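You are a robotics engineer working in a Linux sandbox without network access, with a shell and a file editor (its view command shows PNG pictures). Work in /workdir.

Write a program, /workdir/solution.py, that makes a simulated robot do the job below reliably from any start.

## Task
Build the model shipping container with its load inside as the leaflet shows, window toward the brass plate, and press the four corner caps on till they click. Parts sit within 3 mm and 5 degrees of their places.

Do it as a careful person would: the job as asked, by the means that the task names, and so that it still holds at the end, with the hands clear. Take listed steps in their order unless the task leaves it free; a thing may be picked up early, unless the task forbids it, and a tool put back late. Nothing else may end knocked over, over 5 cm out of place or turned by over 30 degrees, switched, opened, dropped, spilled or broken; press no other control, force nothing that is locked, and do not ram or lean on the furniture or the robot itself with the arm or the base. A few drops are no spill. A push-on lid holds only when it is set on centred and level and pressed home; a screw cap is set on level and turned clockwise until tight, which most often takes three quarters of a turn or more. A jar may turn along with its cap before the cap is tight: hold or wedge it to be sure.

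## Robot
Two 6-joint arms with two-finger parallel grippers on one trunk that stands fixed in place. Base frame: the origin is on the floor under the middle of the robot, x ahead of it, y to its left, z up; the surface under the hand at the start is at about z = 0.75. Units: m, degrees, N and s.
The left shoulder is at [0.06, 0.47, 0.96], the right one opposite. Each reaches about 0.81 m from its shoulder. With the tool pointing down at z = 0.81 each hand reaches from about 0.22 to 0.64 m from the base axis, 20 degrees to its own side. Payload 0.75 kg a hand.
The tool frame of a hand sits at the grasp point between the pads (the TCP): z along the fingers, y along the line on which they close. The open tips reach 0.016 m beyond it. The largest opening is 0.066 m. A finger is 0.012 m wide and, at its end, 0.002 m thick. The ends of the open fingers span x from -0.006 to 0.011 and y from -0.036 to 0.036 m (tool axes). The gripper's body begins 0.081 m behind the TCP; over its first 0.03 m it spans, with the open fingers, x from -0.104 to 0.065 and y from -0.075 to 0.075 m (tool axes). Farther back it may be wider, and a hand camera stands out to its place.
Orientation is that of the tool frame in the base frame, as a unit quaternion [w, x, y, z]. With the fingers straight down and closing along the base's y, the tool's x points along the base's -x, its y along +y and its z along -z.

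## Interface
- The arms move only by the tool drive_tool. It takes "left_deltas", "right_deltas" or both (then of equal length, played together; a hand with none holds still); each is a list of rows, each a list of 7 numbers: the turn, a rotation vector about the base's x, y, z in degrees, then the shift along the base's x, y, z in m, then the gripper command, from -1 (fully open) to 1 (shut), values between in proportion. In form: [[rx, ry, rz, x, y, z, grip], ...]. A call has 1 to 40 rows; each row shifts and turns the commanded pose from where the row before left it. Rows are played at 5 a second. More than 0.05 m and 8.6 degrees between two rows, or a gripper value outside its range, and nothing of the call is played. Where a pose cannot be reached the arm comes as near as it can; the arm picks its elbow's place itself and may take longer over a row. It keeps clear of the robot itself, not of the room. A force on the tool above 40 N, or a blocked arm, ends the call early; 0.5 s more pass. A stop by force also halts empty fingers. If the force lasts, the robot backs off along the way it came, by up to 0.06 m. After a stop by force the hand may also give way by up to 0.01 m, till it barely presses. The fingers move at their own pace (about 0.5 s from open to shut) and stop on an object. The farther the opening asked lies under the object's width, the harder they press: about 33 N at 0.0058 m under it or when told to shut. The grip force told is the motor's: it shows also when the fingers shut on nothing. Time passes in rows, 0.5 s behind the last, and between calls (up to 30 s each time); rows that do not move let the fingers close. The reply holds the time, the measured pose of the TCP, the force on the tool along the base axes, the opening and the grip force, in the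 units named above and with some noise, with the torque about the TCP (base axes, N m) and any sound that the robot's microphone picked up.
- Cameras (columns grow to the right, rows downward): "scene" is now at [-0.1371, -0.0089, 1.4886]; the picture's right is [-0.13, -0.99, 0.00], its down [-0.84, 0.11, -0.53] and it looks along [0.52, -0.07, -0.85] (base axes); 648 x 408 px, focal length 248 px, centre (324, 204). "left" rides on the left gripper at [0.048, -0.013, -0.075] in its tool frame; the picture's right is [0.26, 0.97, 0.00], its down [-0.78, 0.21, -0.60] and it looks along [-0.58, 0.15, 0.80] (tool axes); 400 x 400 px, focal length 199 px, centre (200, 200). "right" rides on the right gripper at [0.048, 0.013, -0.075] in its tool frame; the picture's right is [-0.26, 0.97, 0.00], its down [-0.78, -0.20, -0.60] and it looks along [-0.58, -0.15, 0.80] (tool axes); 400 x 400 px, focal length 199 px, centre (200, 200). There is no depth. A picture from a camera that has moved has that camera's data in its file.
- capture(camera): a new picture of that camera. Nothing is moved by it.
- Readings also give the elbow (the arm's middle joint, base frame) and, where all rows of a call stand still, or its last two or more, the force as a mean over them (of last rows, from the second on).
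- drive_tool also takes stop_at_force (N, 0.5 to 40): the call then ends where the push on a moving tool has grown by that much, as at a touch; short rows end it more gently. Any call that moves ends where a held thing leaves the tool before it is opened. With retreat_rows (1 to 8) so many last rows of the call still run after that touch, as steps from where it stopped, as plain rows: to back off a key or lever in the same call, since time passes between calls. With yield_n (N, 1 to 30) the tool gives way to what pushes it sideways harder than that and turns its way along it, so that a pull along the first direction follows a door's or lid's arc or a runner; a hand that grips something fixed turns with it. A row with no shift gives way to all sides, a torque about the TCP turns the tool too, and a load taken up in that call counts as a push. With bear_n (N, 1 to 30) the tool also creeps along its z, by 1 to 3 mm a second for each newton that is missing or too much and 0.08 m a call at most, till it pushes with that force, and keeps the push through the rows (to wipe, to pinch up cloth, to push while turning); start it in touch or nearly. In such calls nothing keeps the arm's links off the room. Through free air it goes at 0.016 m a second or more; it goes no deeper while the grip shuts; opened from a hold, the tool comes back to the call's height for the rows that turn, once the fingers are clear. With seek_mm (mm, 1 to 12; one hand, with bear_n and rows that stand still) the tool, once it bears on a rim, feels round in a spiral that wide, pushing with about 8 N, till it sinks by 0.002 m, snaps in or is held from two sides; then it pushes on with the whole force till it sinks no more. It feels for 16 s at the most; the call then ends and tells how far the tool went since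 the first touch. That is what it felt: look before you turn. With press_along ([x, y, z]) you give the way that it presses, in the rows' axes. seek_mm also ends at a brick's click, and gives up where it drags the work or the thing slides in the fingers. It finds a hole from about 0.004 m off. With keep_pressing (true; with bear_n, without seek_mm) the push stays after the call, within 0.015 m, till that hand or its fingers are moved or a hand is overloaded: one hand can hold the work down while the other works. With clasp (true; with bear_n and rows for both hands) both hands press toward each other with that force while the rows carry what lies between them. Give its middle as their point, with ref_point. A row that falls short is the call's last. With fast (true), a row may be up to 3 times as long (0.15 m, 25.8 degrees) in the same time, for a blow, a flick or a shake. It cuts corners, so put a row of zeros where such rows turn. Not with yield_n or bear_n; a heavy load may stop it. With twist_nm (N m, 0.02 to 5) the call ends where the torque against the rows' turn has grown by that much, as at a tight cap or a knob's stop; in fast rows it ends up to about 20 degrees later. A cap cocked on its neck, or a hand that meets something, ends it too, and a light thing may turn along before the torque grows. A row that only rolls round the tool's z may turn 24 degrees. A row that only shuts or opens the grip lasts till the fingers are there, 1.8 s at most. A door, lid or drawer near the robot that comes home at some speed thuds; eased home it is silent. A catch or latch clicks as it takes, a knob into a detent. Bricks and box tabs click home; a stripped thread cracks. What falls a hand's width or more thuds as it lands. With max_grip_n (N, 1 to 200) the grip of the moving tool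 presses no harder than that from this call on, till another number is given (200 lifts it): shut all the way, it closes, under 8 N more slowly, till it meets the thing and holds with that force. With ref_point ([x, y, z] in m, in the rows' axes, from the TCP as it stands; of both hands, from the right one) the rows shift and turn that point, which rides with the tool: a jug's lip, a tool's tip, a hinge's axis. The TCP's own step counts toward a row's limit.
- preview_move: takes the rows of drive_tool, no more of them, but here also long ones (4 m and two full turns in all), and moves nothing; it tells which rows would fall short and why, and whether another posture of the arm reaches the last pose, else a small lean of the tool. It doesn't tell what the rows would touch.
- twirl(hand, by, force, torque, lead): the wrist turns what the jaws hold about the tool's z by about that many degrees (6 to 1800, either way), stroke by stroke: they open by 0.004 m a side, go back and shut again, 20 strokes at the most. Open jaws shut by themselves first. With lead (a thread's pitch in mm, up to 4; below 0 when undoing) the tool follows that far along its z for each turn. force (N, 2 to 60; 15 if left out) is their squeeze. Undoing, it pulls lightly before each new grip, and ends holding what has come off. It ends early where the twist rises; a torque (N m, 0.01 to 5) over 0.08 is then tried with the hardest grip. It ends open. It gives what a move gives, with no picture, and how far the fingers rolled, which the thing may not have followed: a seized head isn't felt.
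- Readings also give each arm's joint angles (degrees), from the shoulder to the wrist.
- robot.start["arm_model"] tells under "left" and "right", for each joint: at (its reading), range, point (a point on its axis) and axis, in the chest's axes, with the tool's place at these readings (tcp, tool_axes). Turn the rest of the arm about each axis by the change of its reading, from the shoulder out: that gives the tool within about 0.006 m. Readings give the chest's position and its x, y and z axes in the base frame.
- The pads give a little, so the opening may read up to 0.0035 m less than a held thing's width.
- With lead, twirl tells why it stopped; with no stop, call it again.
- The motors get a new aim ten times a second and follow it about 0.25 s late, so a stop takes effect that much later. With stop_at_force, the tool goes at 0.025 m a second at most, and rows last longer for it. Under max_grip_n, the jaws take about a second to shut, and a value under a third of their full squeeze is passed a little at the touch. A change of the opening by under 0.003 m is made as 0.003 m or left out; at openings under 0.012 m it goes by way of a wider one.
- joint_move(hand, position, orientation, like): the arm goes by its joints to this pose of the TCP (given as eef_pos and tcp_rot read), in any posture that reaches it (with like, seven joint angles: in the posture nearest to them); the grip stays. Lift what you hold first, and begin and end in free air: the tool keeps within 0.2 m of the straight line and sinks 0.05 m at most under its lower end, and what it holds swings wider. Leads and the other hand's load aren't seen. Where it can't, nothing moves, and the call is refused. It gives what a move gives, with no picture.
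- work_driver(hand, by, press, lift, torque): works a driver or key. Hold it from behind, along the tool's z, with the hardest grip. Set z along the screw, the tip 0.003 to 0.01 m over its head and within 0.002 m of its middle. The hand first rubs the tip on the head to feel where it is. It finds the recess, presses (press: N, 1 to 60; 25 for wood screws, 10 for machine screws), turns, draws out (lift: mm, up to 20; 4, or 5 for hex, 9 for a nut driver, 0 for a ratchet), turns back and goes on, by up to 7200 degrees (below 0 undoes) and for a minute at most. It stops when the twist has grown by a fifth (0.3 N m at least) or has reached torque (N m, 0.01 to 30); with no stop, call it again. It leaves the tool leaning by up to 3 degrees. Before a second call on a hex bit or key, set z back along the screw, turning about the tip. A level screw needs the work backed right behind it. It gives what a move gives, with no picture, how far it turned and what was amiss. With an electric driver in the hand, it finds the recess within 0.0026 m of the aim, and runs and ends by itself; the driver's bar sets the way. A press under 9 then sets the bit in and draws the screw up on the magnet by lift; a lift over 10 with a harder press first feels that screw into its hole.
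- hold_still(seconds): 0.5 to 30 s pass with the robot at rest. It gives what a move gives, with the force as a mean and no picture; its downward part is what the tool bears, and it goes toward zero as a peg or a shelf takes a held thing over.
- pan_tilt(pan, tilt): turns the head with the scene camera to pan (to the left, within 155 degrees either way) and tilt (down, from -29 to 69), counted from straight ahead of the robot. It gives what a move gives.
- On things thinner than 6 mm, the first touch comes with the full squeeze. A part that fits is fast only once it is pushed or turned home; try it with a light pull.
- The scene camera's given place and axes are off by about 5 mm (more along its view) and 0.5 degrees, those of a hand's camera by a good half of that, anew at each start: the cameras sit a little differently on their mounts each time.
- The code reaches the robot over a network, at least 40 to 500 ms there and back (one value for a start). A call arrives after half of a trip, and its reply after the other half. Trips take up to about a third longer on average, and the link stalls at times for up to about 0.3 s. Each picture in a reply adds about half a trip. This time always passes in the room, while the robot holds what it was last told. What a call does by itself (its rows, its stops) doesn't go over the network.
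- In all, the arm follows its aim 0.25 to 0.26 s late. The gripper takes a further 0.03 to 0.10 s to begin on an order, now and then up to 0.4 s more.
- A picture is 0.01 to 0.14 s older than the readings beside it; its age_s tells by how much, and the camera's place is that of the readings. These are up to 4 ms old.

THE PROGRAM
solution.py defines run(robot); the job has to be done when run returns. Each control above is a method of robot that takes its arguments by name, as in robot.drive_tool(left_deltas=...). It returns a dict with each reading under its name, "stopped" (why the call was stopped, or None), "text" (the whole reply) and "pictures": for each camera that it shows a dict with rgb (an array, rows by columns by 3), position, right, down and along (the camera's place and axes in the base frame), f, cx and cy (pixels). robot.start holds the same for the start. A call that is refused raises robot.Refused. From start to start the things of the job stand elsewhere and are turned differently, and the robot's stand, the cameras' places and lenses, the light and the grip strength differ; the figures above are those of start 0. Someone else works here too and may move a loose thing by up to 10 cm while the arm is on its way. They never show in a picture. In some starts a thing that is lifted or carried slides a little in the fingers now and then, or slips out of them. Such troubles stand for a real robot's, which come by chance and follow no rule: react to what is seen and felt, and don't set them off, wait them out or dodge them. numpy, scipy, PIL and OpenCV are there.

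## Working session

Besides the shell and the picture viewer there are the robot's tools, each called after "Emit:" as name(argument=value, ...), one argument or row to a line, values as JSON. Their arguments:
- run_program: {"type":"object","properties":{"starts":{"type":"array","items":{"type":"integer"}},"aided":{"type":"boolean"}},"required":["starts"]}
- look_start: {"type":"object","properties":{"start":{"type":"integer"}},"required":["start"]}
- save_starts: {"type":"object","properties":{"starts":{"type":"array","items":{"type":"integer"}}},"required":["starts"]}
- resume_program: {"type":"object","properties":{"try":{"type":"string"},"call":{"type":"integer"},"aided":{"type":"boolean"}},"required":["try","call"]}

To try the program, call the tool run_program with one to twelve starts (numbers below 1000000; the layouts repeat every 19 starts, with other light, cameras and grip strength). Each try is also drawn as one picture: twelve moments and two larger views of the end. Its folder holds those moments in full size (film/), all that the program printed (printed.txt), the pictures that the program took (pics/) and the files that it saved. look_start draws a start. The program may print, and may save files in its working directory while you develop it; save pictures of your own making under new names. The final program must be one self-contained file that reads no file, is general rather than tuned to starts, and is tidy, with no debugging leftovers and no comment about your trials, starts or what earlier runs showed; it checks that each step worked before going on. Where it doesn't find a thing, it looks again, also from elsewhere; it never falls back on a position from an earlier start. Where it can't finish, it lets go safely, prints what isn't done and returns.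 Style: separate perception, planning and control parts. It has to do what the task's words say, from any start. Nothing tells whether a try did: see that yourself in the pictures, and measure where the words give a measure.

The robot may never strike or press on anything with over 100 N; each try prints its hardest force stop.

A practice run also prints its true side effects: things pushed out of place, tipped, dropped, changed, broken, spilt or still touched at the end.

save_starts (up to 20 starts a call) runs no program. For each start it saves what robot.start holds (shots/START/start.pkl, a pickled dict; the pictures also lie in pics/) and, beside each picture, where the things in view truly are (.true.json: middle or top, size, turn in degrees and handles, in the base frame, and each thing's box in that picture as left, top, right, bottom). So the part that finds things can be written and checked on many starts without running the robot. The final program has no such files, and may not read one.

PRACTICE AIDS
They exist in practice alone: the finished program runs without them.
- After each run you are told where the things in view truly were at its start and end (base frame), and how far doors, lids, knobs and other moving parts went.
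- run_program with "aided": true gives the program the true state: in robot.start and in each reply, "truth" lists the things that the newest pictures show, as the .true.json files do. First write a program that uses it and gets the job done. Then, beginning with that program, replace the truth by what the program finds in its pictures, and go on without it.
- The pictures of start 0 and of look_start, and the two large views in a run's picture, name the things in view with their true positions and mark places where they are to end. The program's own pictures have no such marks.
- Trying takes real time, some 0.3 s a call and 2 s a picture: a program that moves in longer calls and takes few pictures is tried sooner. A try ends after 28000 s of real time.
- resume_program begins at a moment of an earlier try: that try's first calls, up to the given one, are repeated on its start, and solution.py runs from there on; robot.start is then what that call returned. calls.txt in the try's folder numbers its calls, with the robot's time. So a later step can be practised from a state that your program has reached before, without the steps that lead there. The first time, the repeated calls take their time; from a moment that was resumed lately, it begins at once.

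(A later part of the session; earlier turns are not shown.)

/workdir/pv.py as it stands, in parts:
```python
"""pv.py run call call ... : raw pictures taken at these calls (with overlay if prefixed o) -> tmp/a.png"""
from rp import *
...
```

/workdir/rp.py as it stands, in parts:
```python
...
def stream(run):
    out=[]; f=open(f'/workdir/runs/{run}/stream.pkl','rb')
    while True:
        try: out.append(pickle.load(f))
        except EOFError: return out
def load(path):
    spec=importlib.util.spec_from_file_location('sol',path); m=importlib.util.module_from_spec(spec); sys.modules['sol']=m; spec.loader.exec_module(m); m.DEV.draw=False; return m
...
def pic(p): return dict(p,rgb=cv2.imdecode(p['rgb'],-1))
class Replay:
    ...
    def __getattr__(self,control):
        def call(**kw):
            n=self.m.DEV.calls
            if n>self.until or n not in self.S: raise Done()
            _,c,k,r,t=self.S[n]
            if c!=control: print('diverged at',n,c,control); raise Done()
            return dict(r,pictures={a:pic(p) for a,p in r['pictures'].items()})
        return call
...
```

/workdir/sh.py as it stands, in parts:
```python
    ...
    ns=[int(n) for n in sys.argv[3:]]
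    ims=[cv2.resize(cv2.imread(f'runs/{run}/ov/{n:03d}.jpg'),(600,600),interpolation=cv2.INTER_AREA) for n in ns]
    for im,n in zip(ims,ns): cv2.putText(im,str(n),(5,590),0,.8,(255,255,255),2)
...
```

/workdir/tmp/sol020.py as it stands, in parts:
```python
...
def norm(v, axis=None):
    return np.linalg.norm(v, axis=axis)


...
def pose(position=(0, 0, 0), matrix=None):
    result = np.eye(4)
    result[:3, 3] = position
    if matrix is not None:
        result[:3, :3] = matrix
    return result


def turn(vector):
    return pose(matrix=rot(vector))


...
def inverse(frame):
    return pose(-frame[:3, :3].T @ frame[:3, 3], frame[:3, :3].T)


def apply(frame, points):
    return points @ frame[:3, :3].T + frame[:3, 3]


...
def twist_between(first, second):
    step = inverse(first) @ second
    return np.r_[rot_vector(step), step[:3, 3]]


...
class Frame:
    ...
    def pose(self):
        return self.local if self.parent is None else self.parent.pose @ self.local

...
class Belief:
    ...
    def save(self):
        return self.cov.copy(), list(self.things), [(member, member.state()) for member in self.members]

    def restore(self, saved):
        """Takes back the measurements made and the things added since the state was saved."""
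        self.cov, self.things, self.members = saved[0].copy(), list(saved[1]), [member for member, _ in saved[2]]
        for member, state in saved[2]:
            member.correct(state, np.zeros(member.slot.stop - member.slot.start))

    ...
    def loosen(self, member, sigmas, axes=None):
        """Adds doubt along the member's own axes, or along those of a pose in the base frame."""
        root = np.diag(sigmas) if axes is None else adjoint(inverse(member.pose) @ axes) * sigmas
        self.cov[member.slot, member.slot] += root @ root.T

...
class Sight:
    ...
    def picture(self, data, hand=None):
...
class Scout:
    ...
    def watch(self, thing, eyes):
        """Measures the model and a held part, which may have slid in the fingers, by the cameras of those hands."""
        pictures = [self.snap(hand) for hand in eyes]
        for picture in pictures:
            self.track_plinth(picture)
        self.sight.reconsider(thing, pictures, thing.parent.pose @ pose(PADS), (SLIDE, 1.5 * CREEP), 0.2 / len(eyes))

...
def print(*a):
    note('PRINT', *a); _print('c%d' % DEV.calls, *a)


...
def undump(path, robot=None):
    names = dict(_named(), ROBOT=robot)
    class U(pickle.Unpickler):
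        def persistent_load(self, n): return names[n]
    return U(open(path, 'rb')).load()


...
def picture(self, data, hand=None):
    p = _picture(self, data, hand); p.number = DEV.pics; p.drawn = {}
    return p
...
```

```bash
cd /workdir && cat > tmp/h3.py <<'E'
"""pivot detection test: perturb the belief and see whether the watch finds the way back"""
import sys,re,glob; sys.path.insert(0,'/workdir')
from rp import *
m=load(sys.argv[1]); part=int(sys.argv[2])
logs=[]
m.note=lambda *a: logs.append(a)
def corners(th): return m.apply(th.pose,np.array([[s*th.shape.high[0],0,0] for s in(-1,1)]))
for f in sorted(glob.glob('/workdir/tmp/w/*.pkl'))[part::2]:
    job,thing,eyes=m.undump(f); B=job.belief; S=job.scout
    S.snap=lambda h: S.sight.picture(job.link.lenses[h.name],h)
    saved=B.save(); before=thing.local; out=''
    try: S.watch(thing,eyes)
    except m.Trouble as t: print(f[-20:-4],thing.kind.name,t); continue
    r=[l for l in logs if l[0]=='reconsider'][-1]
    pads=m.pose(m.PADS); ref=corners(thing); tw=m.twist_between(m.inverse(before)@pads,m.inverse(thing.local)@pads)
    out+='%s %-10s %d  %.2f %.2f | %.2f %.2f  moved piv %5.1f x %5.1f z %5.1f ||'%(f[-14:-4],thing.kind.name,len(eyes),*r[3],*r[4],np.degrees(tw[1]),tw[3]*1e3,tw[5]*1e3)
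    saved=B.save()
    for a in (-4.3,4.3):
        B.restore(saved); B.loosen(thing,m.CREEP,thing.parent.pose@pads)
        thing.local=pads@m.turn(m.Y*np.radians(a))@m.inverse(pads)@thing.local
        try: S.watch(thing,eyes)
        except m.Trouble as t: out+=' MOVED'; continue
        r=[l for l in logs if l[0]=='reconsider'][-1]; e=(corners(thing)-ref)*1e3
        out+='  gain %5.2f dz %5.1f %5.1f dx %4.1f%s'%(r[4][0]-r[3][0],*e[:,2],np.linalg.norm(e.mean(0)[:2]),' !!' if np.abs(e[:,2]).max()>2 else '   ')
    print(out,flush=True)
E
time (for p in 0 1; do python3 tmp/h3.py tmp/sol020.py $p > tmp/h3_$p.txt 2>&1 & done; wait); sort tmp/h3_?.txt | cut -c5-170
```

```text
start47_0583 window the model has been moved
start51_0640 window the model has been moved
1_0428 short wall 2  1.70 0.82 | 1.77 0.93  moved piv   0.0 x   1.1 z   1.6 ||  gain  0.33 dz  -0.1   0.5 dx  0.6     gain  0.13 dz  -0.2   0.6 dx  0.7   
1_0436 short wall 2  1.71 0.88 | 1.70 0.94  moved piv  -0.1 x  -0.0 z   0.0 ||  gain  0.33 dz   0.0  -0.2 dx  0.4     gain  0.09 dz   0.0  -0.3 dx  0.5   
1_0442 short wall 2  1.69 0.85 | 1.71 0.92  moved piv  -1.1 x   0.2 z  -0.5 ||  gain  0.38 dz  -0.1   0.3 dx  0.1     gain  0.26 dz  -0.1   0.2 dx  0.1   
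1_0471 long wall  2  2.02 0.98 | 1.92 0.98  moved piv  -0.3 x   0.2 z   0.0 ||  gain  0.19 dz  -0.0   0.0 dx  0.0     gain  0.17 dz   0.0   0.1 dx  0.1   
1_0479 long wall  2  2.04 0.98 | 1.94 0.98  moved piv  -0.0 x   0.1 z  -0.1 ||  gain  0.13 dz  -0.0  -0.1 dx  0.2     gain  0.16 dz   0.1   0.1 dx  0.4   
1_0487 long wall  2  2.01 0.98 | 1.91 0.98  moved piv  -0.0 x   0.0 z  -0.0 ||  gain  0.12 dz  -0.3   0.1 dx  0.1     gain  0.12 dz  -0.2   0.3 dx  0.1   
1_0512 window     2  1.59 0.80 | 1.50 0.80  moved piv  -0.1 x  -0.1 z   0.6 ||  gain -0.09 dz   0.2  -0.2 dx  0.1     gain -0.02 dz  -0.9   1.4 dx  0.5   
1_0520 window     2  1.62 0.80 | 1.53 0.80  moved piv  -0.0 x   0.0 z   0.1 ||  gain -0.08 dz  -0.0  -0.1 dx  0.1     gain -0.10 dz  -0.1   0.1 dx  0.1   
1_0541 door       2  1.62 0.92 | 1.50 0.88  moved piv   0.1 x   0.3 z  -0.0 ||  gain  0.34 dz  -0.2   0.2 dx  0.0     gain  0.30 dz  -0.2   0.3 dx  0.0   
1_0545 door       2  1.59 0.92 | 1.49 0.90  moved piv  -0.0 x   0.0 z   0.0 ||  gain  0.35 dz  -0.2   0.3 dx  0.1     gain  0.15 dz  -0.4   0.3 dx  0.1   
3_0553 short wall 2  1.65 0.81 | 1.61 0.85  moved piv   1.1 x   0.6 z   0.0 ||  gain  0.17 dz  -0.6   1.4 dx  1.8     gain  0.12 dz  -0.5   1.0 dx  1.3   
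3_0561 short wall 2  1.73 0.88 | 1.65 0.89  moved piv   0.0 x  -0.1 z   0.2 ||  gain  0.17 dz  -0.0   0.3 dx  0.2     gain  0.19 dz   0.1   0.7 dx  0.2   
3_0569 short wall 2  1.71 0.87 | 1.65 0.90  moved piv  -0.0 x  -0.0 z   0.1 ||  gain  0.16 dz   0.4  -0.2 dx  1.0     gain  0.24 dz  -0.1   0.7 dx  0.9   
3_0597 long wall  2  1.91 0.98 | 1.82 0.98  moved piv  -0.6 x   1.3 z   0.0 ||  gain -0.03 dz  -0.1   0.4 dx  1.2     gain  0.14 dz  -0.1  -0.2 dx  0.2   
3_0605 long wall  2  1.93 0.98 | 1.76 0.98  moved piv  -0.1 x   0.2 z  -0.3 ||  gain -0.08 dz  -0.1  -0.1 dx  0.8     gain  0.44 dz   0.0  -0.1 dx  0.1   
3_0613 long wall  2  1.91 0.98 | 1.78 0.98  moved piv  -0.0 x   0.1 z  -0.1 ||  gain  0.02 dz  -0.1  -0.1 dx  0.3     gain  0.38 dz   0.0  -0.4 dx  0.7   
4_0413 short wall 2  1.78 0.93 | 1.76 0.98  moved piv  -0.1 x   0.1 z   1.5 ||  gain -0.01 dz   0.4  -0.1 dx  0.2     gain  0.18 dz   0.5  -0.3 dx  0.7   
4_0416 short wall 2  1.82 0.98 | 1.71 0.98  moved piv   0.0 x  -0.0 z   0.1 ||  gain -0.17 dz  -0.1   0.2 dx  0.5     gain  0.35 dz  -0.0   0.1 dx  0.1   
4_0419 short wall 2  1.80 0.96 | 1.68 0.94  moved piv   0.0 x  -0.0 z   0.1 ||  gain -0.08 dz  -0.0   0.2 dx  0.3     gain  0.24 dz   0.3  -0.2 dx  0.6   
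4_0446 long wall  2  1.96 0.92 | 1.93 0.98  moved piv   1.3 x  -0.4 z  -1.0 ||  gain  0.09 dz  -4.6   1.5 dx  1.0 !!  gain  0.03 dz  -4.3   1.1 dx  0.5 !!
4_0452 long wall  2  1.98 0.96 | 1.86 0.92  moved piv   0.1 x  -0.3 z  -0.0 ||  gain -0.08 dz   4.6  -2.6 dx  2.7 !!  gain  0.09 dz   0.8  -0.8 dx  0.0   
4_0475 window     2  1.78 0.88 | 1.68 0.88  moved piv  -0.1 x   1.4 z   0.7 ||  gain -0.07 dz   0.1  -0.7 dx  0.2     gain -0.08 dz   0.1   0.4 dx  0.1   
4_0483 window     2  1.75 0.86 | 1.64 0.86  moved piv   0.0 x  -0.3 z   0.2 ||  gain -0.10 dz  -0.1  -0.7 dx  0.0     gain -0.10 dz   0.0   0.5 dx  0.1   
4_0491 window     2  1.74 0.87 | 1.65 0.87  moved piv   0.0 x  -0.0 z   0.1 ||  gain -0.09 dz   0.1  -1.5 dx  0.2     gain -0.09 dz   0.0   0.5 dx  0.1   
4_0515 door       2  1.42 0.77 | 1.38 0.81  moved piv  -0.1 x   0.2 z   0.9 ||  gain  0.14 dz  -1.5  -1.1 dx  0.5     gain  0.24 dz  -1.4  -1.0 dx  0.4   
4_0523 door       2  1.45 0.79 | 1.35 0.79  moved piv  -0.2 x  -0.1 z   0.0 ||  gain  0.10 dz   0.1  -0.4 dx  0.7     gain  0.18 dz   0.0  -0.4 dx  0.6   
4_0531 door       2  1.47 0.83 | 1.35 0.81  moved piv  -0.1 x  -0.0 z   0.1 ||  gain  0.10 dz   0.3  -0.2 dx  0.7     gain  0.16 dz   0.4  -0.1 dx  0.7   
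4_0543 door       2  1.44 0.78 | 1.35 0.78  moved piv  -0.4 x  -0.2 z   0.1 ||  gain  0.05 dz   0.0   0.0 dx  0.0     gain  0.22 dz   0.1   0.1 dx  0.1   
4_0551 door       2  1.47 0.80 | 1.37 0.80  moved piv  -0.1 x  -0.0 z   0.0 ||  gain  0.14 dz  -0.0  -0.2 dx  0.3     gain  0.16 dz   0.1  -0.1 dx  0.3   
5_0457 short wall 2  1.59 0.76 | 1.49 0.74  moved piv   0.8 x   0.4 z  -0.4 ||  gain  0.15 dz  -0.0   0.1 dx  0.1     gain -0.08 dz  -1.1   0.9 dx  1.5   
5_0465 short wall 2  1.55 0.77 | 1.56 0.84  moved piv  -1.3 x  -0.7 z   1.5 ||  gain  0.13 dz  -0.1  -0.1 dx  0.1     gain  0.25 dz  -0.1  -0.1 dx  0.1   
5_0473 short wall 2  1.59 0.81 | 1.50 0.81  moved piv   0.0 x  -0.0 z  -0.0 ||  gain  0.04 dz   0.7  -1.8 dx  3.2     gain  0.28 dz   0.7  -1.6 dx  3.0   
5_0505 long wall  2  1.99 0.97 | 1.85 0.90  moved piv  -0.6 x   1.4 z   0.6 ||  gain -0.10 dz  -0.2   0.0 dx  0.1     gain -0.06 dz  -0.2   0.4 dx  0.1   
5_0513 long wall  2  2.05 0.97 | 1.94 0.96  moved piv  -0.1 x   0.1 z   0.1 ||  gain -0.11 dz   0.0   0.1 dx  0.4     gain -0.06 dz  -0.2   0.2 dx  0.2   
5_0521 long wall  2  2.06 0.97 | 1.94 0.95  moved piv  -0.0 x   0.0 z   0.0 ||  gain -0.18 dz  -0.0   0.0 dx  0.2     gain  0.39 dz  -0.1   0.1 dx  0.6   
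5_0545 window     2  1.84 0.86 | 1.75 0.89  moved piv  -1.4 x   0.5 z  -2.0 ||  gain  0.09 dz  -0.5  -0.0 dx  0.1     gain -0.09 dz   1.2  -1.3 dx  0.5   
5_0553 window     2  1.69 0.78 | 1.59 0.77  moved piv   0.0 x  -0.0 z  -0.1 ||  gain  0.08 dz   2.5   3.0 dx  0.1 !!  gain  0.07 dz   2.7   3.0 dx  0.1 !!
5_0577 door       2  1.57 0.78 | 1.42 0.74  moved piv   3.0 x   1.3 z  -1.2 ||  gain  0.03 dz   2.8   0.2 dx  2.2 !!  gain  0.04 dz  -0.2   3.6 dx 15.2 !!
5_0585 door       2  1.54 0.79 | 1.48 0.81  moved piv   0.0 x   0.0 z   0.0 ||  gain  0.10 dz   0.8   2.1 dx  1.1 !!  gain  0.04 dz   0.9   2.1 dx  1.0 !!
5_0589 door       2  1.52 0.79 | 1.44 0.79  moved piv  -0.0 x   0.0 z   0.0 ||  gain  0.11 dz   1.1   1.6 dx  0.1     gain  0.00 dz   0.8   2.2 dx  0.9 !!
6_0486 short wall 2  1.85 0.92 | 1.75 0.93  moved piv  -1.4 x   0.0 z   1.4 ||  gain  0.10 dz   0.1   0.2 dx  0.1     gain  0.38 dz  -0.0   0.3 dx  0.2   
6_0494 short wall 2  1.75 0.91 | 1.68 0.92  moved piv   0.1 x  -0.0 z   0.1 ||  gain  0.23 dz   0.1  -0.1 dx  0.3     gain  0.38 dz   0.1  -0.1 dx  0.3   
6_0502 short wall 2  1.74 0.89 | 1.65 0.89  moved piv   0.0 x   0.0 z   0.0 ||  gain  0.14 dz  -0.1   0.6 dx  0.4     gain  0.18 dz  -0.2   1.0 dx  0.7   
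6_0532 long wall  2  2.04 0.96 | 1.93 0.95  moved piv   0.6 x  -0.2 z   0.2 ||  gain -0.05 dz   3.3  -3.1 dx  1.9 !!  gain -0.07 dz  -2.9   4.3 dx  2.6 !!
6_0540 long wall  2  2.01 0.97 | 1.88 0.91  moved piv   0.3 x   0.0 z  -0.1 ||  gain -0.09 dz   2.5  -2.5 dx  1.7 !!  gain -0.05 dz  -1.3   1.4 dx  1.0   
6_0546 long wall  2  2.01 0.96 | 1.89 0.93  moved piv   0.1 x  -0.0 z  -0.0 ||  gain -0.07 dz   2.8  -2.6 dx  1.7 !!  gain -0.09 dz  -1.9   2.5 dx  1.6 !!
6_0570 window     2  1.77 0.79 | 1.69 0.81  moved piv  -0.2 x   1.0 z  -0.3 ||  gain -0.02 dz   6.0  -4.7 dx  3.6 !!  gain -0.05 dz  -6.0   5.2 dx  2.9 !!
6_0573 window     2  1.79 0.80 | 1.72 0.82  moved piv   0.1 x   0.4 z   0.1 ||  gain -0.01 dz   6.9  -6.6 dx  4.7 !!  gain -0.06 dz  -7.1   5.8 dx  3.9 !!
6_0595 door       2  1.70 0.87 | 1.57 0.85  moved piv  -0.3 x   0.5 z  -0.2 ||  gain -0.04 dz  -0.9   0.7 dx  1.2     gain  0.44 dz   0.1   0.1 dx  0.1   
6_0601 door       2  1.70 0.89 | 1.62 0.89  moved piv  -0.1 x   0.0 z   0.2 ||  gain  0.43 dz   0.6  -0.3 dx  1.0     gain  0.15 dz   0.6  -0.3 dx  1.0   
6_0607 door       2  1.71 0.89 | 1.62 0.90  moved piv  -0.1 x   0.0 z   0.1 ||  gain  0.46 dz  -0.1   0.2 dx  0.3     gain  0.16 dz   0.3  -0.2 dx  0.9   
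7_0548 short wall 2  1.86 0.94 | 1.76 0.93  moved piv  -0.0 x   0.6 z  -0.1 ||  gain  0.47 dz   0.1   0.2 dx  0.1     gain  0.44 dz   0.1   0.1 dx  0.0   
7_0556 short wall 2  1.78 0.93 | 1.69 0.94  moved piv   0.0 x  -0.0 z   0.3 ||  gain  0.43 dz   0.1   0.2 dx  0.1     gain  0.38 dz   0.1   0.2 dx  0.0   
7_0561 short wall 2  1.75 0.89 | 1.66 0.90  moved piv  -0.0 x  -0.0 z   0.1 ||  gain  0.48 dz  -0.0   0.5 dx  0.5     gain -0.01 dz   0.6  -1.5 dx  2.2   
7_0585 long wall  2  1.99 0.98 | 1.90 0.97  moved piv  -1.0 x   1.0 z   2.1 ||  gain  0.13 dz   0.2   0.1 dx  1.8     gain -0.11 dz  -0.1   0.3 dx  0.1   
7_0593 long wall  2  1.96 0.97 | 1.88 0.98  moved piv  -0.1 x   0.2 z   0.1 ||  gain -0.09 dz   0.7  -0.1 dx  0.3     gain -0.08 dz  -0.3   0.3 dx  0.4   
7_0608 long wall  2  1.53 0.69 | 1.64 0.82  moved piv  -9.0 x  -8.0 z   0.9 ||  gain -0.03 dz   8.0 -11.4 dx  5.8 !!  gain -0.06 dz  -6.2   6.0 dx  4.2 !!
7_0613 long wall  2  1.47 0.73 | 1.88 0.96  moved piv  -3.6 x   4.8 z  11.6 ||  gain  0.07 dz  -0.1  -0.0 dx  0.2     gain  0.26 dz   0.2   0.0 dx  0.4   
7_0618 long wall  2  1.65 0.88 | 1.76 0.88  moved piv   0.3 x   2.6 z   0.9 ||  gain -0.04 dz   4.8  -3.9 dx  2.2 !!  gain -0.03 dz  -0.1   0.4 dx  0.0   
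7_0626 long wall  2  1.89 0.89 | 1.80 0.90  moved piv   0.0 x  -0.0 z   0.1 ||  gain -0.03 dz   4.0  -2.6 dx  1.9 !!  gain -0.12 dz  -0.7   0.7 dx  0.1   
7_0630 long wall  2  1.88 0.88 | 1.78 0.87  moved piv  -0.0 x   0.1 z   0.1 ||  gain -0.12 dz   1.9  -1.4 dx  1.3     gain -0.14 dz  -0.8   1.1 dx  0.1   
7_0653 window     2  1.65 0.77 | 1.63 0.81  moved piv  -0.6 x  -1.0 z   2.0 ||  gain  0.24 dz  -0.1   0.1 dx  0.2     gain  0.17 dz  -0.0   0.1 dx  0.1   
7_0661 window     2  1.69 0.82 | 1.67 0.87  moved piv  -0.0 x   0.1 z   0.0 ||  gain  0.26 dz  -0.2  -0.1 dx  0.1     gain  0.16 dz  -0.3   0.0 dx  0.1   
7_0669 window     2  1.72 0.83 | 1.68 0.86  moved piv  -0.0 x   0.0 z  -0.0 ||  gain  0.25 dz  -0.6   0.0 dx  0.4     gain  0.10 dz  -0.5  -0.1 dx  0.2   
7_0700 door       2  1.61 0.88 | 1.51 0.89  moved piv  -0.2 x   0.0 z   0.4 ||  gain  0.32 dz   1.7  -0.9 dx  0.8     gain  0.18 dz   1.7  -0.9 dx  0.8   
7_0708 door       2  1.57 0.87 | 1.51 0.91  moved piv  -0.1 x  -0.0 z   0.1 ||  gain  0.36 dz   0.5  -0.2 dx  0.7     gain  0.36 dz   0.5  -0.2 dx  0.7   
8_0452 short wall 2  1.76 0.84 | 1.71 0.86  moved piv   1.1 x   0.7 z   0.8 ||  gain  0.36 dz   0.6   0.4 dx  0.3     gain  0.15 dz   0.6   0.5 dx  0.3   
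8_0457 short wall 2  1.75 0.85 | 1.80 0.96  moved piv  -1.4 x  -0.3 z   0.3 ||  gain  0.51 dz   0.0   0.0 dx  0.1     gain  0.53 dz   0.0   0.1 dx  0.0   
8_0462 short wall 2  1.89 0.95 | 1.71 0.86  moved piv  -0.0 x  -0.0 z   0.1 ||  gain  0.36 dz  -0.4   1.2 dx  1.8     gain  0.46 dz  -0.3   1.0 dx  1.6   
8_0490 long wall  2  1.92 0.95 | 1.81 0.95  moved piv   0.0 x   0.2 z   0.3 ||  gain -0.02 dz   4.0  -3.1 dx  2.1 !!  gain -0.03 dz  -2.5   2.5 dx  1.4 !!
8_0497 long wall  2  1.92 0.94 | 1.81 0.94  moved piv  -0.1 x  -0.1 z  -0.1 ||  gain -0.00 dz   5.8  -4.2 dx  3.2 !!  gain -0.09 dz  -1.3   1.5 dx  0.7   
8_0524 window     2  1.48 0.68 | 1.38 0.67  moved piv  -0.1 x  -0.6 z   1.2 ||  gain -0.09 dz   0.1  -0.3 dx  0.0     gain -0.10 dz   0.0   0.3 dx  0.1   
8_0532 window     2  1.61 0.77 | 1.51 0.77  moved piv  -0.0 x  -0.1 z   0.1 ||  gain -0.07 dz   0.0  -0.1 dx  0.0     gain -0.10 dz   0.0   0.3 dx  0.1   
8_0554 door       2  1.42 0.71 | 1.38 0.74  moved piv   0.2 x   0.1 z  -0.1 ||  gain  0.32 dz   1.5   0.2 dx  1.1     gain  0.17 dz   1.5   0.2 dx  1.1   
8_0562 door       2  1.47 0.76 | 1.42 0.80  moved piv  -0.1 x   0.0 z   0.3 ||  gain  0.20 dz   1.2  -0.1 dx  1.1     gain  0.11 dz   1.3   0.1 dx  1.1   
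8_0570 door       2  1.47 0.75 | 1.38 0.77  moved piv  -0.0 x   0.0 z   0.1 ||  gain  0.14 dz   1.1  -0.1 dx  1.0     gain  0.04 dz   1.2  -0.2 dx  1.1   
0_0449 short wall 2  1.69 0.81 | 1.66 0.89  moved piv   0.3 x  -0.4 z   0.8 ||  gain  0.25 dz   0.1   0.4 dx  0.5     gain  0.07 dz   0.1   0.6 dx  0.6   
0_0454 short wall 2  1.71 0.86 | 1.62 0.85  moved piv  -0.1 x  -0.0 z   0.1 ||  gain  0.15 dz  -0.0   0.7 dx  0.9     gain  0.14 dz  -0.1   0.7 dx  0.8   
0_0481 long wall  2  1.96 0.95 | 1.87 0.95  moved piv  -0.4 x   0.7 z   0.7 ||  gain  0.20 dz   0.1   0.1 dx  0.1     gain  0.16 dz   0.1   0.0 dx  0.1   
0_0489 long wall  2  1.87 0.92 | 1.83 0.96  moved piv  -0.1 x   0.1 z  -0.2 ||  gain -0.12 dz  -0.3  -0.0 dx  0.3     gain  0.43 dz  -0.0  -0.5 dx  0.9   
0_0495 long wall  2  1.88 0.91 | 1.76 0.90  moved piv  -0.0 x   0.1 z  -0.0 ||  gain -0.11 dz  -0.2   0.1 dx  0.8     gain  0.49 dz  -0.5   0.5 dx  0.6   
0_0522 window     2  1.73 0.80 | 1.64 0.81  moved piv   0.3 x   1.1 z   0.9 ||  gain  0.27 dz   0.0  -0.1 dx  0.2     gain  0.12 dz   0.1   0.1 dx  0.2   
0_0530 window     2  1.79 0.81 | 1.69 0.81  moved piv  -0.0 x   0.2 z   0.1 ||  gain  0.10 dz   0.1  -0.3 dx  0.1     gain  0.13 dz   0.0  -0.0 dx  0.1   
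0_0538 window     2  1.79 0.82 | 1.62 0.74  moved piv  -0.0 x   0.1 z   0.0 ||  gain  0.02 dz  -3.4   0.5 dx  1.1 !!  gain  0.03 dz  -3.5   0.6 dx  1.3 !!
0_0569 door       2  1.37 0.76 | 1.39 0.82  moved piv   2.0 x  13.1 z   7.6 ||  gain  0.00 dz  -2.7   0.3 dx  1.5 !!  gain  0.05 dz   0.1  -0.3 dx  0.3   
0_0574 door       2  1.61 0.86 | 1.48 0.84  moved piv  -0.4 x  -0.1 z   0.3 ||  gain  0.12 dz  -0.6   2.1 dx  1.8 !!  gain  0.09 dz   0.1   1.5 dx  0.7   
0_0582 door       2  1.48 0.76 | 1.43 0.84  moved piv  -0.3 x  -0.0 z   0.2 ||  gain  0.12 dz  -0.7   0.1 dx  0.8     gain -0.08 dz  -2.3   0.8 dx  2.7 !!
0_0590 door       2  1.48 0.78 | 1.25 0.70  moved piv  -0.3 x  -0.0 z   0.1 ||  gain  0.10 dz  -1.9  -0.2 dx  1.5     gain -0.02 dz  -2.7   0.9 dx  3.0 !!
4_0519 short wall 2  1.51 0.75 | 1.54 0.80  moved piv  -0.4 x   0.1 z   1.9 ||  gain  0.33 dz  -0.1  -0.1 dx  0.1     gain  0.10 dz  -0.2  -0.1 dx  0.2   
4_0526 short wall 2  1.50 0.77 | 1.54 0.84  moved piv   0.2 x  -0.1 z   1.2 ||  gain  0.26 dz   0.2   0.1 dx  0.1     gain -0.17 dz  -0.4   1.5 dx  1.4   
4_0534 short wall 2  1.82 0.96 | 1.70 0.94  moved piv   0.0 x   0.0 z  -0.0 ||  gain  0.37 dz   0.1  -0.4 dx  0.8     gain  0.20 dz   0.1  -0.5 dx  0.9   
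4_0563 long wall  2  2.00 0.97 | 1.91 0.97  moved piv   0.5 x   0.7 z  -1.7 ||  gain -0.09 dz   0.2  -0.1 dx  0.1     gain -0.09 dz   0.1  -0.1 dx  0.1   
4_0571 long wall  2  1.99 0.97 | 1.89 0.97  moved piv  -0.1 x   0.1 z   0.2 ||  gain -0.08 dz   0.1   0.0 dx  0.1     gain -0.10 dz  -0.1  -0.0 dx  0.2   
4_0579 long wall  2  1.99 0.96 | 1.89 0.97  moved piv  -0.0 x   0.1 z   0.1 ||  gain -0.09 dz   0.2  -0.1 dx  0.1     gain -0.09 dz   0.0  -0.1 dx  0.1   
4_0608 window     2  1.69 0.81 | 1.58 0.81  moved piv   0.9 x  -0.9 z  -0.7 ||  gain -0.10 dz  -0.0   0.4 dx  0.0     gain -0.11 dz   0.0  -0.1 dx  0.2   
4_0612 window     2  1.60 0.77 | 1.49 0.77  moved piv  -0.1 x   0.1 z  -0.1 ||  gain -0.04 dz   0.1   1.5 dx  0.4     gain -0.11 dz   0.1  -0.1 dx  0.1   
4_0634 door       2  1.67 0.88 | 1.56 0.87  moved piv   0.5 x   0.3 z  -0.4 ||  gain  0.27 dz  -0.0   0.0 dx  0.1     gain  0.36 dz   0.1   0.2 dx  0.0   
4_0642 door       2  1.63 0.87 | 1.54 0.88  moved piv   0.0 x  -0.0 z   0.1 ||  gain  0.26 dz   0.2   0.2 dx  0.0     gain  0.28 dz   0.2   0.3 dx  0.0   
4_0650 door       2  1.65 0.86 | 1.55 0.86  moved piv  -0.0 x  -0.0 z   0.1 ||  gain  0.19 dz   0.1   0.0 dx  0.1     gain  0.32 dz   0.2   0.1 dx  0.1   
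7_0498 short wall 2  1.86 0.92 | 1.77 0.93  moved piv   0.1 x   0.1 z   0.7 ||  gain  0.08 dz  -0.2   0.2 dx  0.7     gain  0.48 dz   0.4   0.1 dx  0.1   
7_0501 short wall 2  1.81 0.94 | 1.65 0.91  moved piv   0.0 x   0.0 z   0.0 ||  gain  0.21 dz   0.2   0.3 dx  0.1     gain  0.06 dz   0.1   0.2 dx  0.2   
7_0523 long wall  2  1.97 0.92 | 1.92 0.95  moved piv   0.5 x   0.1 z  -0.3 ||  gain  0.12 dz   0.1   0.2 dx  1.0     gain  0.12 dz   0.6  -0.2 dx  0.8   
7_0529 long wall  2  1.98 0.93 | 1.84 0.90  moved piv   0.1 x  -0.1 z  -0.0 ||  gain -0.12 dz   0.8  -1.1 dx  1.1     gain -0.03 dz  -1.4   1.4 dx  0.7   
7_0537 long wall  2  1.97 0.92 | 1.89 0.94  moved piv   0.0 x  -0.1 z  -0.0 ||  gain -0.12 dz   1.1  -1.1 dx  0.9     gain -0.04 dz  -1.2   1.4 dx  0.4   
7_0563 window     2  1.65 0.74 | 1.65 0.79  moved piv  -0.6 x  -0.2 z  -0.1 ||  gain  0.05 dz   1.5  -3.1 dx  4.3 !!  gain  0.06 dz   1.2  -2.5 dx  4.2 !!
7_0566 window     2  1.69 0.76 | 1.63 0.81  moved piv   0.2 x  -0.2 z  -0.1 ||  gain  0.03 dz   1.6  -1.4 dx  4.2     gain  0.06 dz   1.5  -1.5 dx  4.1   
7_0589 window     2  0.70 0.41 | 1.25 0.57  moved piv  -9.7 x  -0.4 z  19.7 ||  gain  0.14 dz  17.4  -7.5 dx  9.1 !!  gain  0.04 dz  12.4   6.3 dx  6.3 !!
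7_0594 window     2  1.22 0.58 | 1.32 0.63  moved piv  -4.9 x   3.5 z   8.5 ||  gain -0.11 dz   4.9  -4.9 dx  2.0 !!  gain -0.03 dz  -7.3   7.4 dx  3.2 !!
7_0599 window     2  1.36 0.65 | 1.44 0.69  moved piv  10.4 x  -5.4 z   6.0 ||  gain  0.09 dz  22.5  -6.8 dx  1.9 !!  gain  0.13 dz  22.6  -8.5 dx  2.1 !!
7_0607 window     2  1.26 0.60 | 1.33 0.67  moved piv  10.7 x  -3.6 z   7.0 ||  gain  0.13 dz  18.4  -3.7 dx  0.3 !!  gain  0.18 dz  18.3  -3.7 dx  0.6 !!
7_0616 window     2  1.13 0.50 | 1.39 0.71  moved piv   0.7 x  -0.1 z   2.6 ||  gain  0.17 dz  17.3  -3.3 dx  1.2 !!  gain -0.13 dz  -3.6   3.5 dx  1.4 !!
7_0621 window     2  1.29 0.61 | 1.53 0.77  moved piv  10.4 x   3.7 z   0.5 ||  gain -0.02 dz   7.0  -5.0 dx  1.8 !!  gain -0.12 dz  -2.4   2.2 dx  0.6 !!
7_0626 window     2  1.67 0.80 | 1.59 0.79  moved piv   0.3 x  -0.5 z   0.3 ||  gain -0.05 dz   6.7  -5.8 dx  0.7 !!  gain -0.13 dz  -2.4   3.0 dx  1.7 !!
7_0634 window     2  1.78 0.86 | 1.69 0.88  moved piv   0.1 x  -0.3 z   0.2 ||  gain  0.04 dz   5.5  -0.6 dx  1.1 !!  gain -0.09 dz  -1.7   2.3 dx  1.3 !!
7_0638 window     2  1.76 0.83 | 1.65 0.85  moved piv   0.1 x  -0.2 z   0.1 ||  gain -0.02 dz   4.6  -3.6 dx  0.4 !!  gain -0.07 dz  -4.6   4.0 dx  1.7 !!
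8_0443 short wall 2  1.96 0.98 | 1.86 0.97  moved piv  -0.3 x  -0.1 z   0.3 ||  gain  0.61 dz   0.0   0.0 dx  0.0     gain  0.58 dz   0.0   0.1 dx  0.0   
8_0451 short wall 2  1.87 0.98 | 1.77 0.98  moved piv   0.0 x  -0.0 z   0.1 ||  gain  0.52 dz   0.1   0.1 dx  0.0     gain  0.45 dz   0.1   0.1 dx  0.1   
8_0455 short wall 2  1.86 0.97 | 1.77 0.97  moved piv  -0.0 x  -0.0 z   0.1 ||  gain  0.51 dz   0.1   0.1 dx  0.1     gain  0.46 dz   0.1   0.1 dx  0.1   
8_0478 long wall  2  1.86 0.95 | 1.77 0.96  moved piv   0.6 x   0.5 z  -0.0 ||  gain -0.08 dz   0.1  -0.2 dx  0.1     gain -0.11 dz  -0.1   0.2 dx  0.0   
8_0486 long wall  2  1.88 0.95 | 1.79 0.95  moved piv  -0.0 x   0.0 z  -0.2 ||  gain -0.08 dz   0.1  -0.2 dx  0.1     gain -0.11 dz  -0.1   0.1 dx  0.1   
8_0494 long wall  2  1.90 0.95 | 1.81 0.95  moved piv  -0.0 x   0.0 z  -0.1 ||  gain -0.08 dz   0.1  -0.4 dx  0.1     gain -0.09 dz  -0.1   0.1 dx  0.0   
8_0524 window     2  1.50 0.68 | 1.43 0.70  moved piv  -0.0 x   0.2 z   0.8 ||  gain -0.11 dz   0.4  -1.0 dx  0.2     gain -0.12 dz  -0.3   0.5 dx  0.1   
8_0532 window     2  1.60 0.76 | 1.52 0.76  moved piv  -0.1 x  -0.0 z   0.1 ||  gain -0.11 dz  -0.1  -0.3 dx  0.1     gain -0.09 dz  -0.2   0.1 dx  0.1   
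8_0536 window     2  1.61 0.76 | 1.52 0.78  moved piv  -0.0 x  -0.0 z   0.0 ||  gain -0.09 dz  -0.2  -0.2 dx  0.1     gain -0.10 dz  -0.2   0.1 dx  0.2   
8_0580 window     2  1.37 0.60 | 1.42 0.69  moved piv  -1.9 x   7.5 z  -2.3 ||  gain -0.09 dz  -0.0   0.0 dx  0.0     gain  0.04 dz  -0.1   0.1 dx  0.0   
8_0585 window     2  1.57 0.71 | 1.48 0.71  moved piv  -0.0 x  -0.0 z   0.1 ||  gain  0.01 dz  -2.3  -2.2 dx  0.1 !!  gain -0.10 dz  -3.1   0.6 dx  0.9 !!
8_0609 door       2  1.60 0.84 | 1.58 0.91  moved piv  -0.3 x   0.3 z   1.0 ||  gain  0.19 dz   0.2   0.1 dx  1.1     gain  0.07 dz   0.1   0.1 dx  1.1   
8_0616 door       2  1.45 0.74 | 1.53 0.89  moved piv  -0.0 x   1.1 z  -0.5 ||  gain  0.10 dz   0.3   0.2 dx  0.1     gain  0.19 dz   0.0  -0.0 dx  0.0   
8_0620 door       2  1.60 0.87 | 1.53 0.88  moved piv  -0.0 x   0.0 z   0.1 ||  gain  0.12 dz   0.2   0.6 dx  0.3     gain  0.17 dz   0.3   0.6 dx  0.3   
8_0632 door       2  1.58 0.87 | 1.48 0.86  moved piv  -0.2 x  -0.0 z   0.3 ||  gain  0.14 dz  -0.4  -0.5 dx  0.1     gain  0.20 dz  -0.0   0.0 dx  0.1   
8_0638 door       2  1.59 0.87 | 1.48 0.86  moved piv  -0.0 x  -0.0 z   0.1 ||  gain  0.11 dz  -0.0  -0.0 dx  0.2     gain  0.17 dz   0.1   0.2 dx  0.1   
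1_0526 short wall 2  1.89 0.98 | 1.79 0.98  moved piv  -0.4 x  -0.4 z   0.9 ||  gain  0.34 dz   2.8   1.7 dx  1.7 !!  gain  0.48 dz   2.6   1.5 dx  1.7 !!
1_0531 short wall 2  1.74 0.95 | 1.61 0.94  moved piv   0.0 x  -0.0 z   0.4 ||  gain  0.24 dz   5.7   4.3 dx  1.8 !!  gain  0.27 dz   5.4   4.4 dx  1.5 !!
1_0554 long wall  2  1.83 0.95 | 1.73 0.94  moved piv  -0.1 x   0.7 z  -0.1 ||  gain  0.08 dz   0.1   0.1 dx  0.2     gain  0.15 dz   0.1  -0.1 dx  0.1   
1_0562 long wall  2  1.80 0.93 | 1.71 0.94  moved piv  -0.0 x  -0.1 z   0.1 ||  gain  0.02 dz   0.1   1.0 dx  0.3     gain  0.02 dz   0.9  -0.0 dx  0.5   
1_0570 long wall  2  1.83 0.95 | 1.73 0.96  moved piv  -0.0 x  -0.1 z   0.1 ||  gain -0.08 dz  -1.2   1.7 dx  1.2     gain -0.06 dz   1.9  -2.3 dx  1.3 !!
1_0606 window     2  1.71 0.82 | 1.57 0.79  moved piv   0.3 x   1.0 z  -0.3 ||  gain  0.05 dz  -0.0  -0.5 dx  0.0     gain -0.01 dz  -5.6   3.2 dx  1.8 !!
1_0614 window     2  1.71 0.81 | 1.61 0.82  moved piv   0.0 x  -0.0 z   0.2 ||  gain  0.05 dz   0.1  -0.1 dx  0.1     gain -0.01 dz  -5.7   4.6 dx  2.1 !!
1_0617 window     2  1.73 0.83 | 1.66 0.84  moved piv   0.0 x  -0.0 z   0.2 ||  gain  0.06 dz  -0.3  -0.2 dx  0.8     gain  0.02 dz  -0.2  -0.3 dx  0.6   
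1_0646 window     2  0.92 0.60 | 1.28 0.69  moved piv  15.9 x  -6.8 z -20.3 ||  gain -0.08 dz   7.0  -4.6 dx  5.1 !!  gain  0.00 dz -15.2   0.5 dx 12.3 !!
1_0651 window     2  1.11 0.58 | 1.15 0.66  moved piv  -7.3 x   0.6 z  -6.9 ||  gain -0.03 dz   6.3  -8.6 dx  6.6 !!  gain -0.11 dz  -4.1   5.4 dx  4.3 !!
1_0656 window     2  1.27 0.63 | 1.19 0.68  moved piv   0.6 x   0.0 z  -0.2 ||  gain -0.14 dz   6.5  -7.4 dx  6.4 !!  gain -0.07 dz  -6.2   6.1 dx  5.8 !!
1_0664 window     2  1.30 0.64 | 1.24 0.72  moved piv   0.0 x   0.0 z  -0.1 ||  gain -0.05 dz   6.5  -7.3 dx  6.3 !!  gain -0.11 dz  -7.1   8.1 dx  7.1 !!
1_0708 door       2  1.83 0.89 | 1.73 0.88  moved piv   0.3 x   0.9 z  -0.4 ||  gain  0.34 dz  -0.1  -0.1 dx  0.1     gain -0.10 dz  -0.0  -0.2 dx  0.2   
1_0716 door       2  1.69 0.85 | 1.58 0.84  moved piv   0.0 x  -0.0 z   0.2 ||  gain  0.24 dz   0.1   0.2 dx  0.1     gain -0.08 dz   0.1  -0.0 dx  0.1   
real	1m42.250s
user	3m18.195s
sys	0m0.701s
```

```bash
cd /workdir && cat > pw.py <<'E'
"""pw.py run:call ... : overlays of several runs -> tmp/a.png"""
from rp import *
import os,functools
@functools.lru_cache(None)
def nums(run):
    num={}; n=0
    for s in stream(run)[1:]:
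        for p in s[3].get('pictures',{}).values(): n+=1; num[s[0]]=(n,p)
    return num
ims=[]
for a in sys.argv[2:]:
    r,a=a.split(':'); run=f'{sys.argv[1]}_start{r}'; num=nums(run)
    c=int(a.lstrip('o')); c=max(k for k in num if k<=c); n,p=num[c]; f=f'runs/{run}/ov/{n:03d}.jpg'
    im=cv2.imread(f) if a[0]=='o' and os.path.exists(f) else (255*(pic(p)['rgb'][...,::-1]/255.)**.7).astype(np.uint8)
    k=600/max(im.shape); im=cv2.resize(im,None,fx=k,fy=k,interpolation=cv2.INTER_AREA if k<1 else cv2.INTER_CUBIC); im=np.pad(im,((0,600-im.shape[0]),(0,600-im.shape[1]),(0,0)))
    cv2.putText(im,'%s c%d'%(r,c),(5,590),0,.8,(255,255,255),2); ims.append(im)
w=3 if len(ims)>4 else 2 if len(ims)==4 else len(ims); ims+=[ims[0]*0]*(-len(ims)%w)
cv2.imwrite('tmp/a.png',np.vstack([np.hstack(ims[i:i+w]) for i in range(0,len(ims),w)]))
E
python3 pw.py 020 36:o573 36:o540 34:o452 51:o614 33:o613 47:o566 51:o531 35:o577 31:o520
```

```text
(no output)
```

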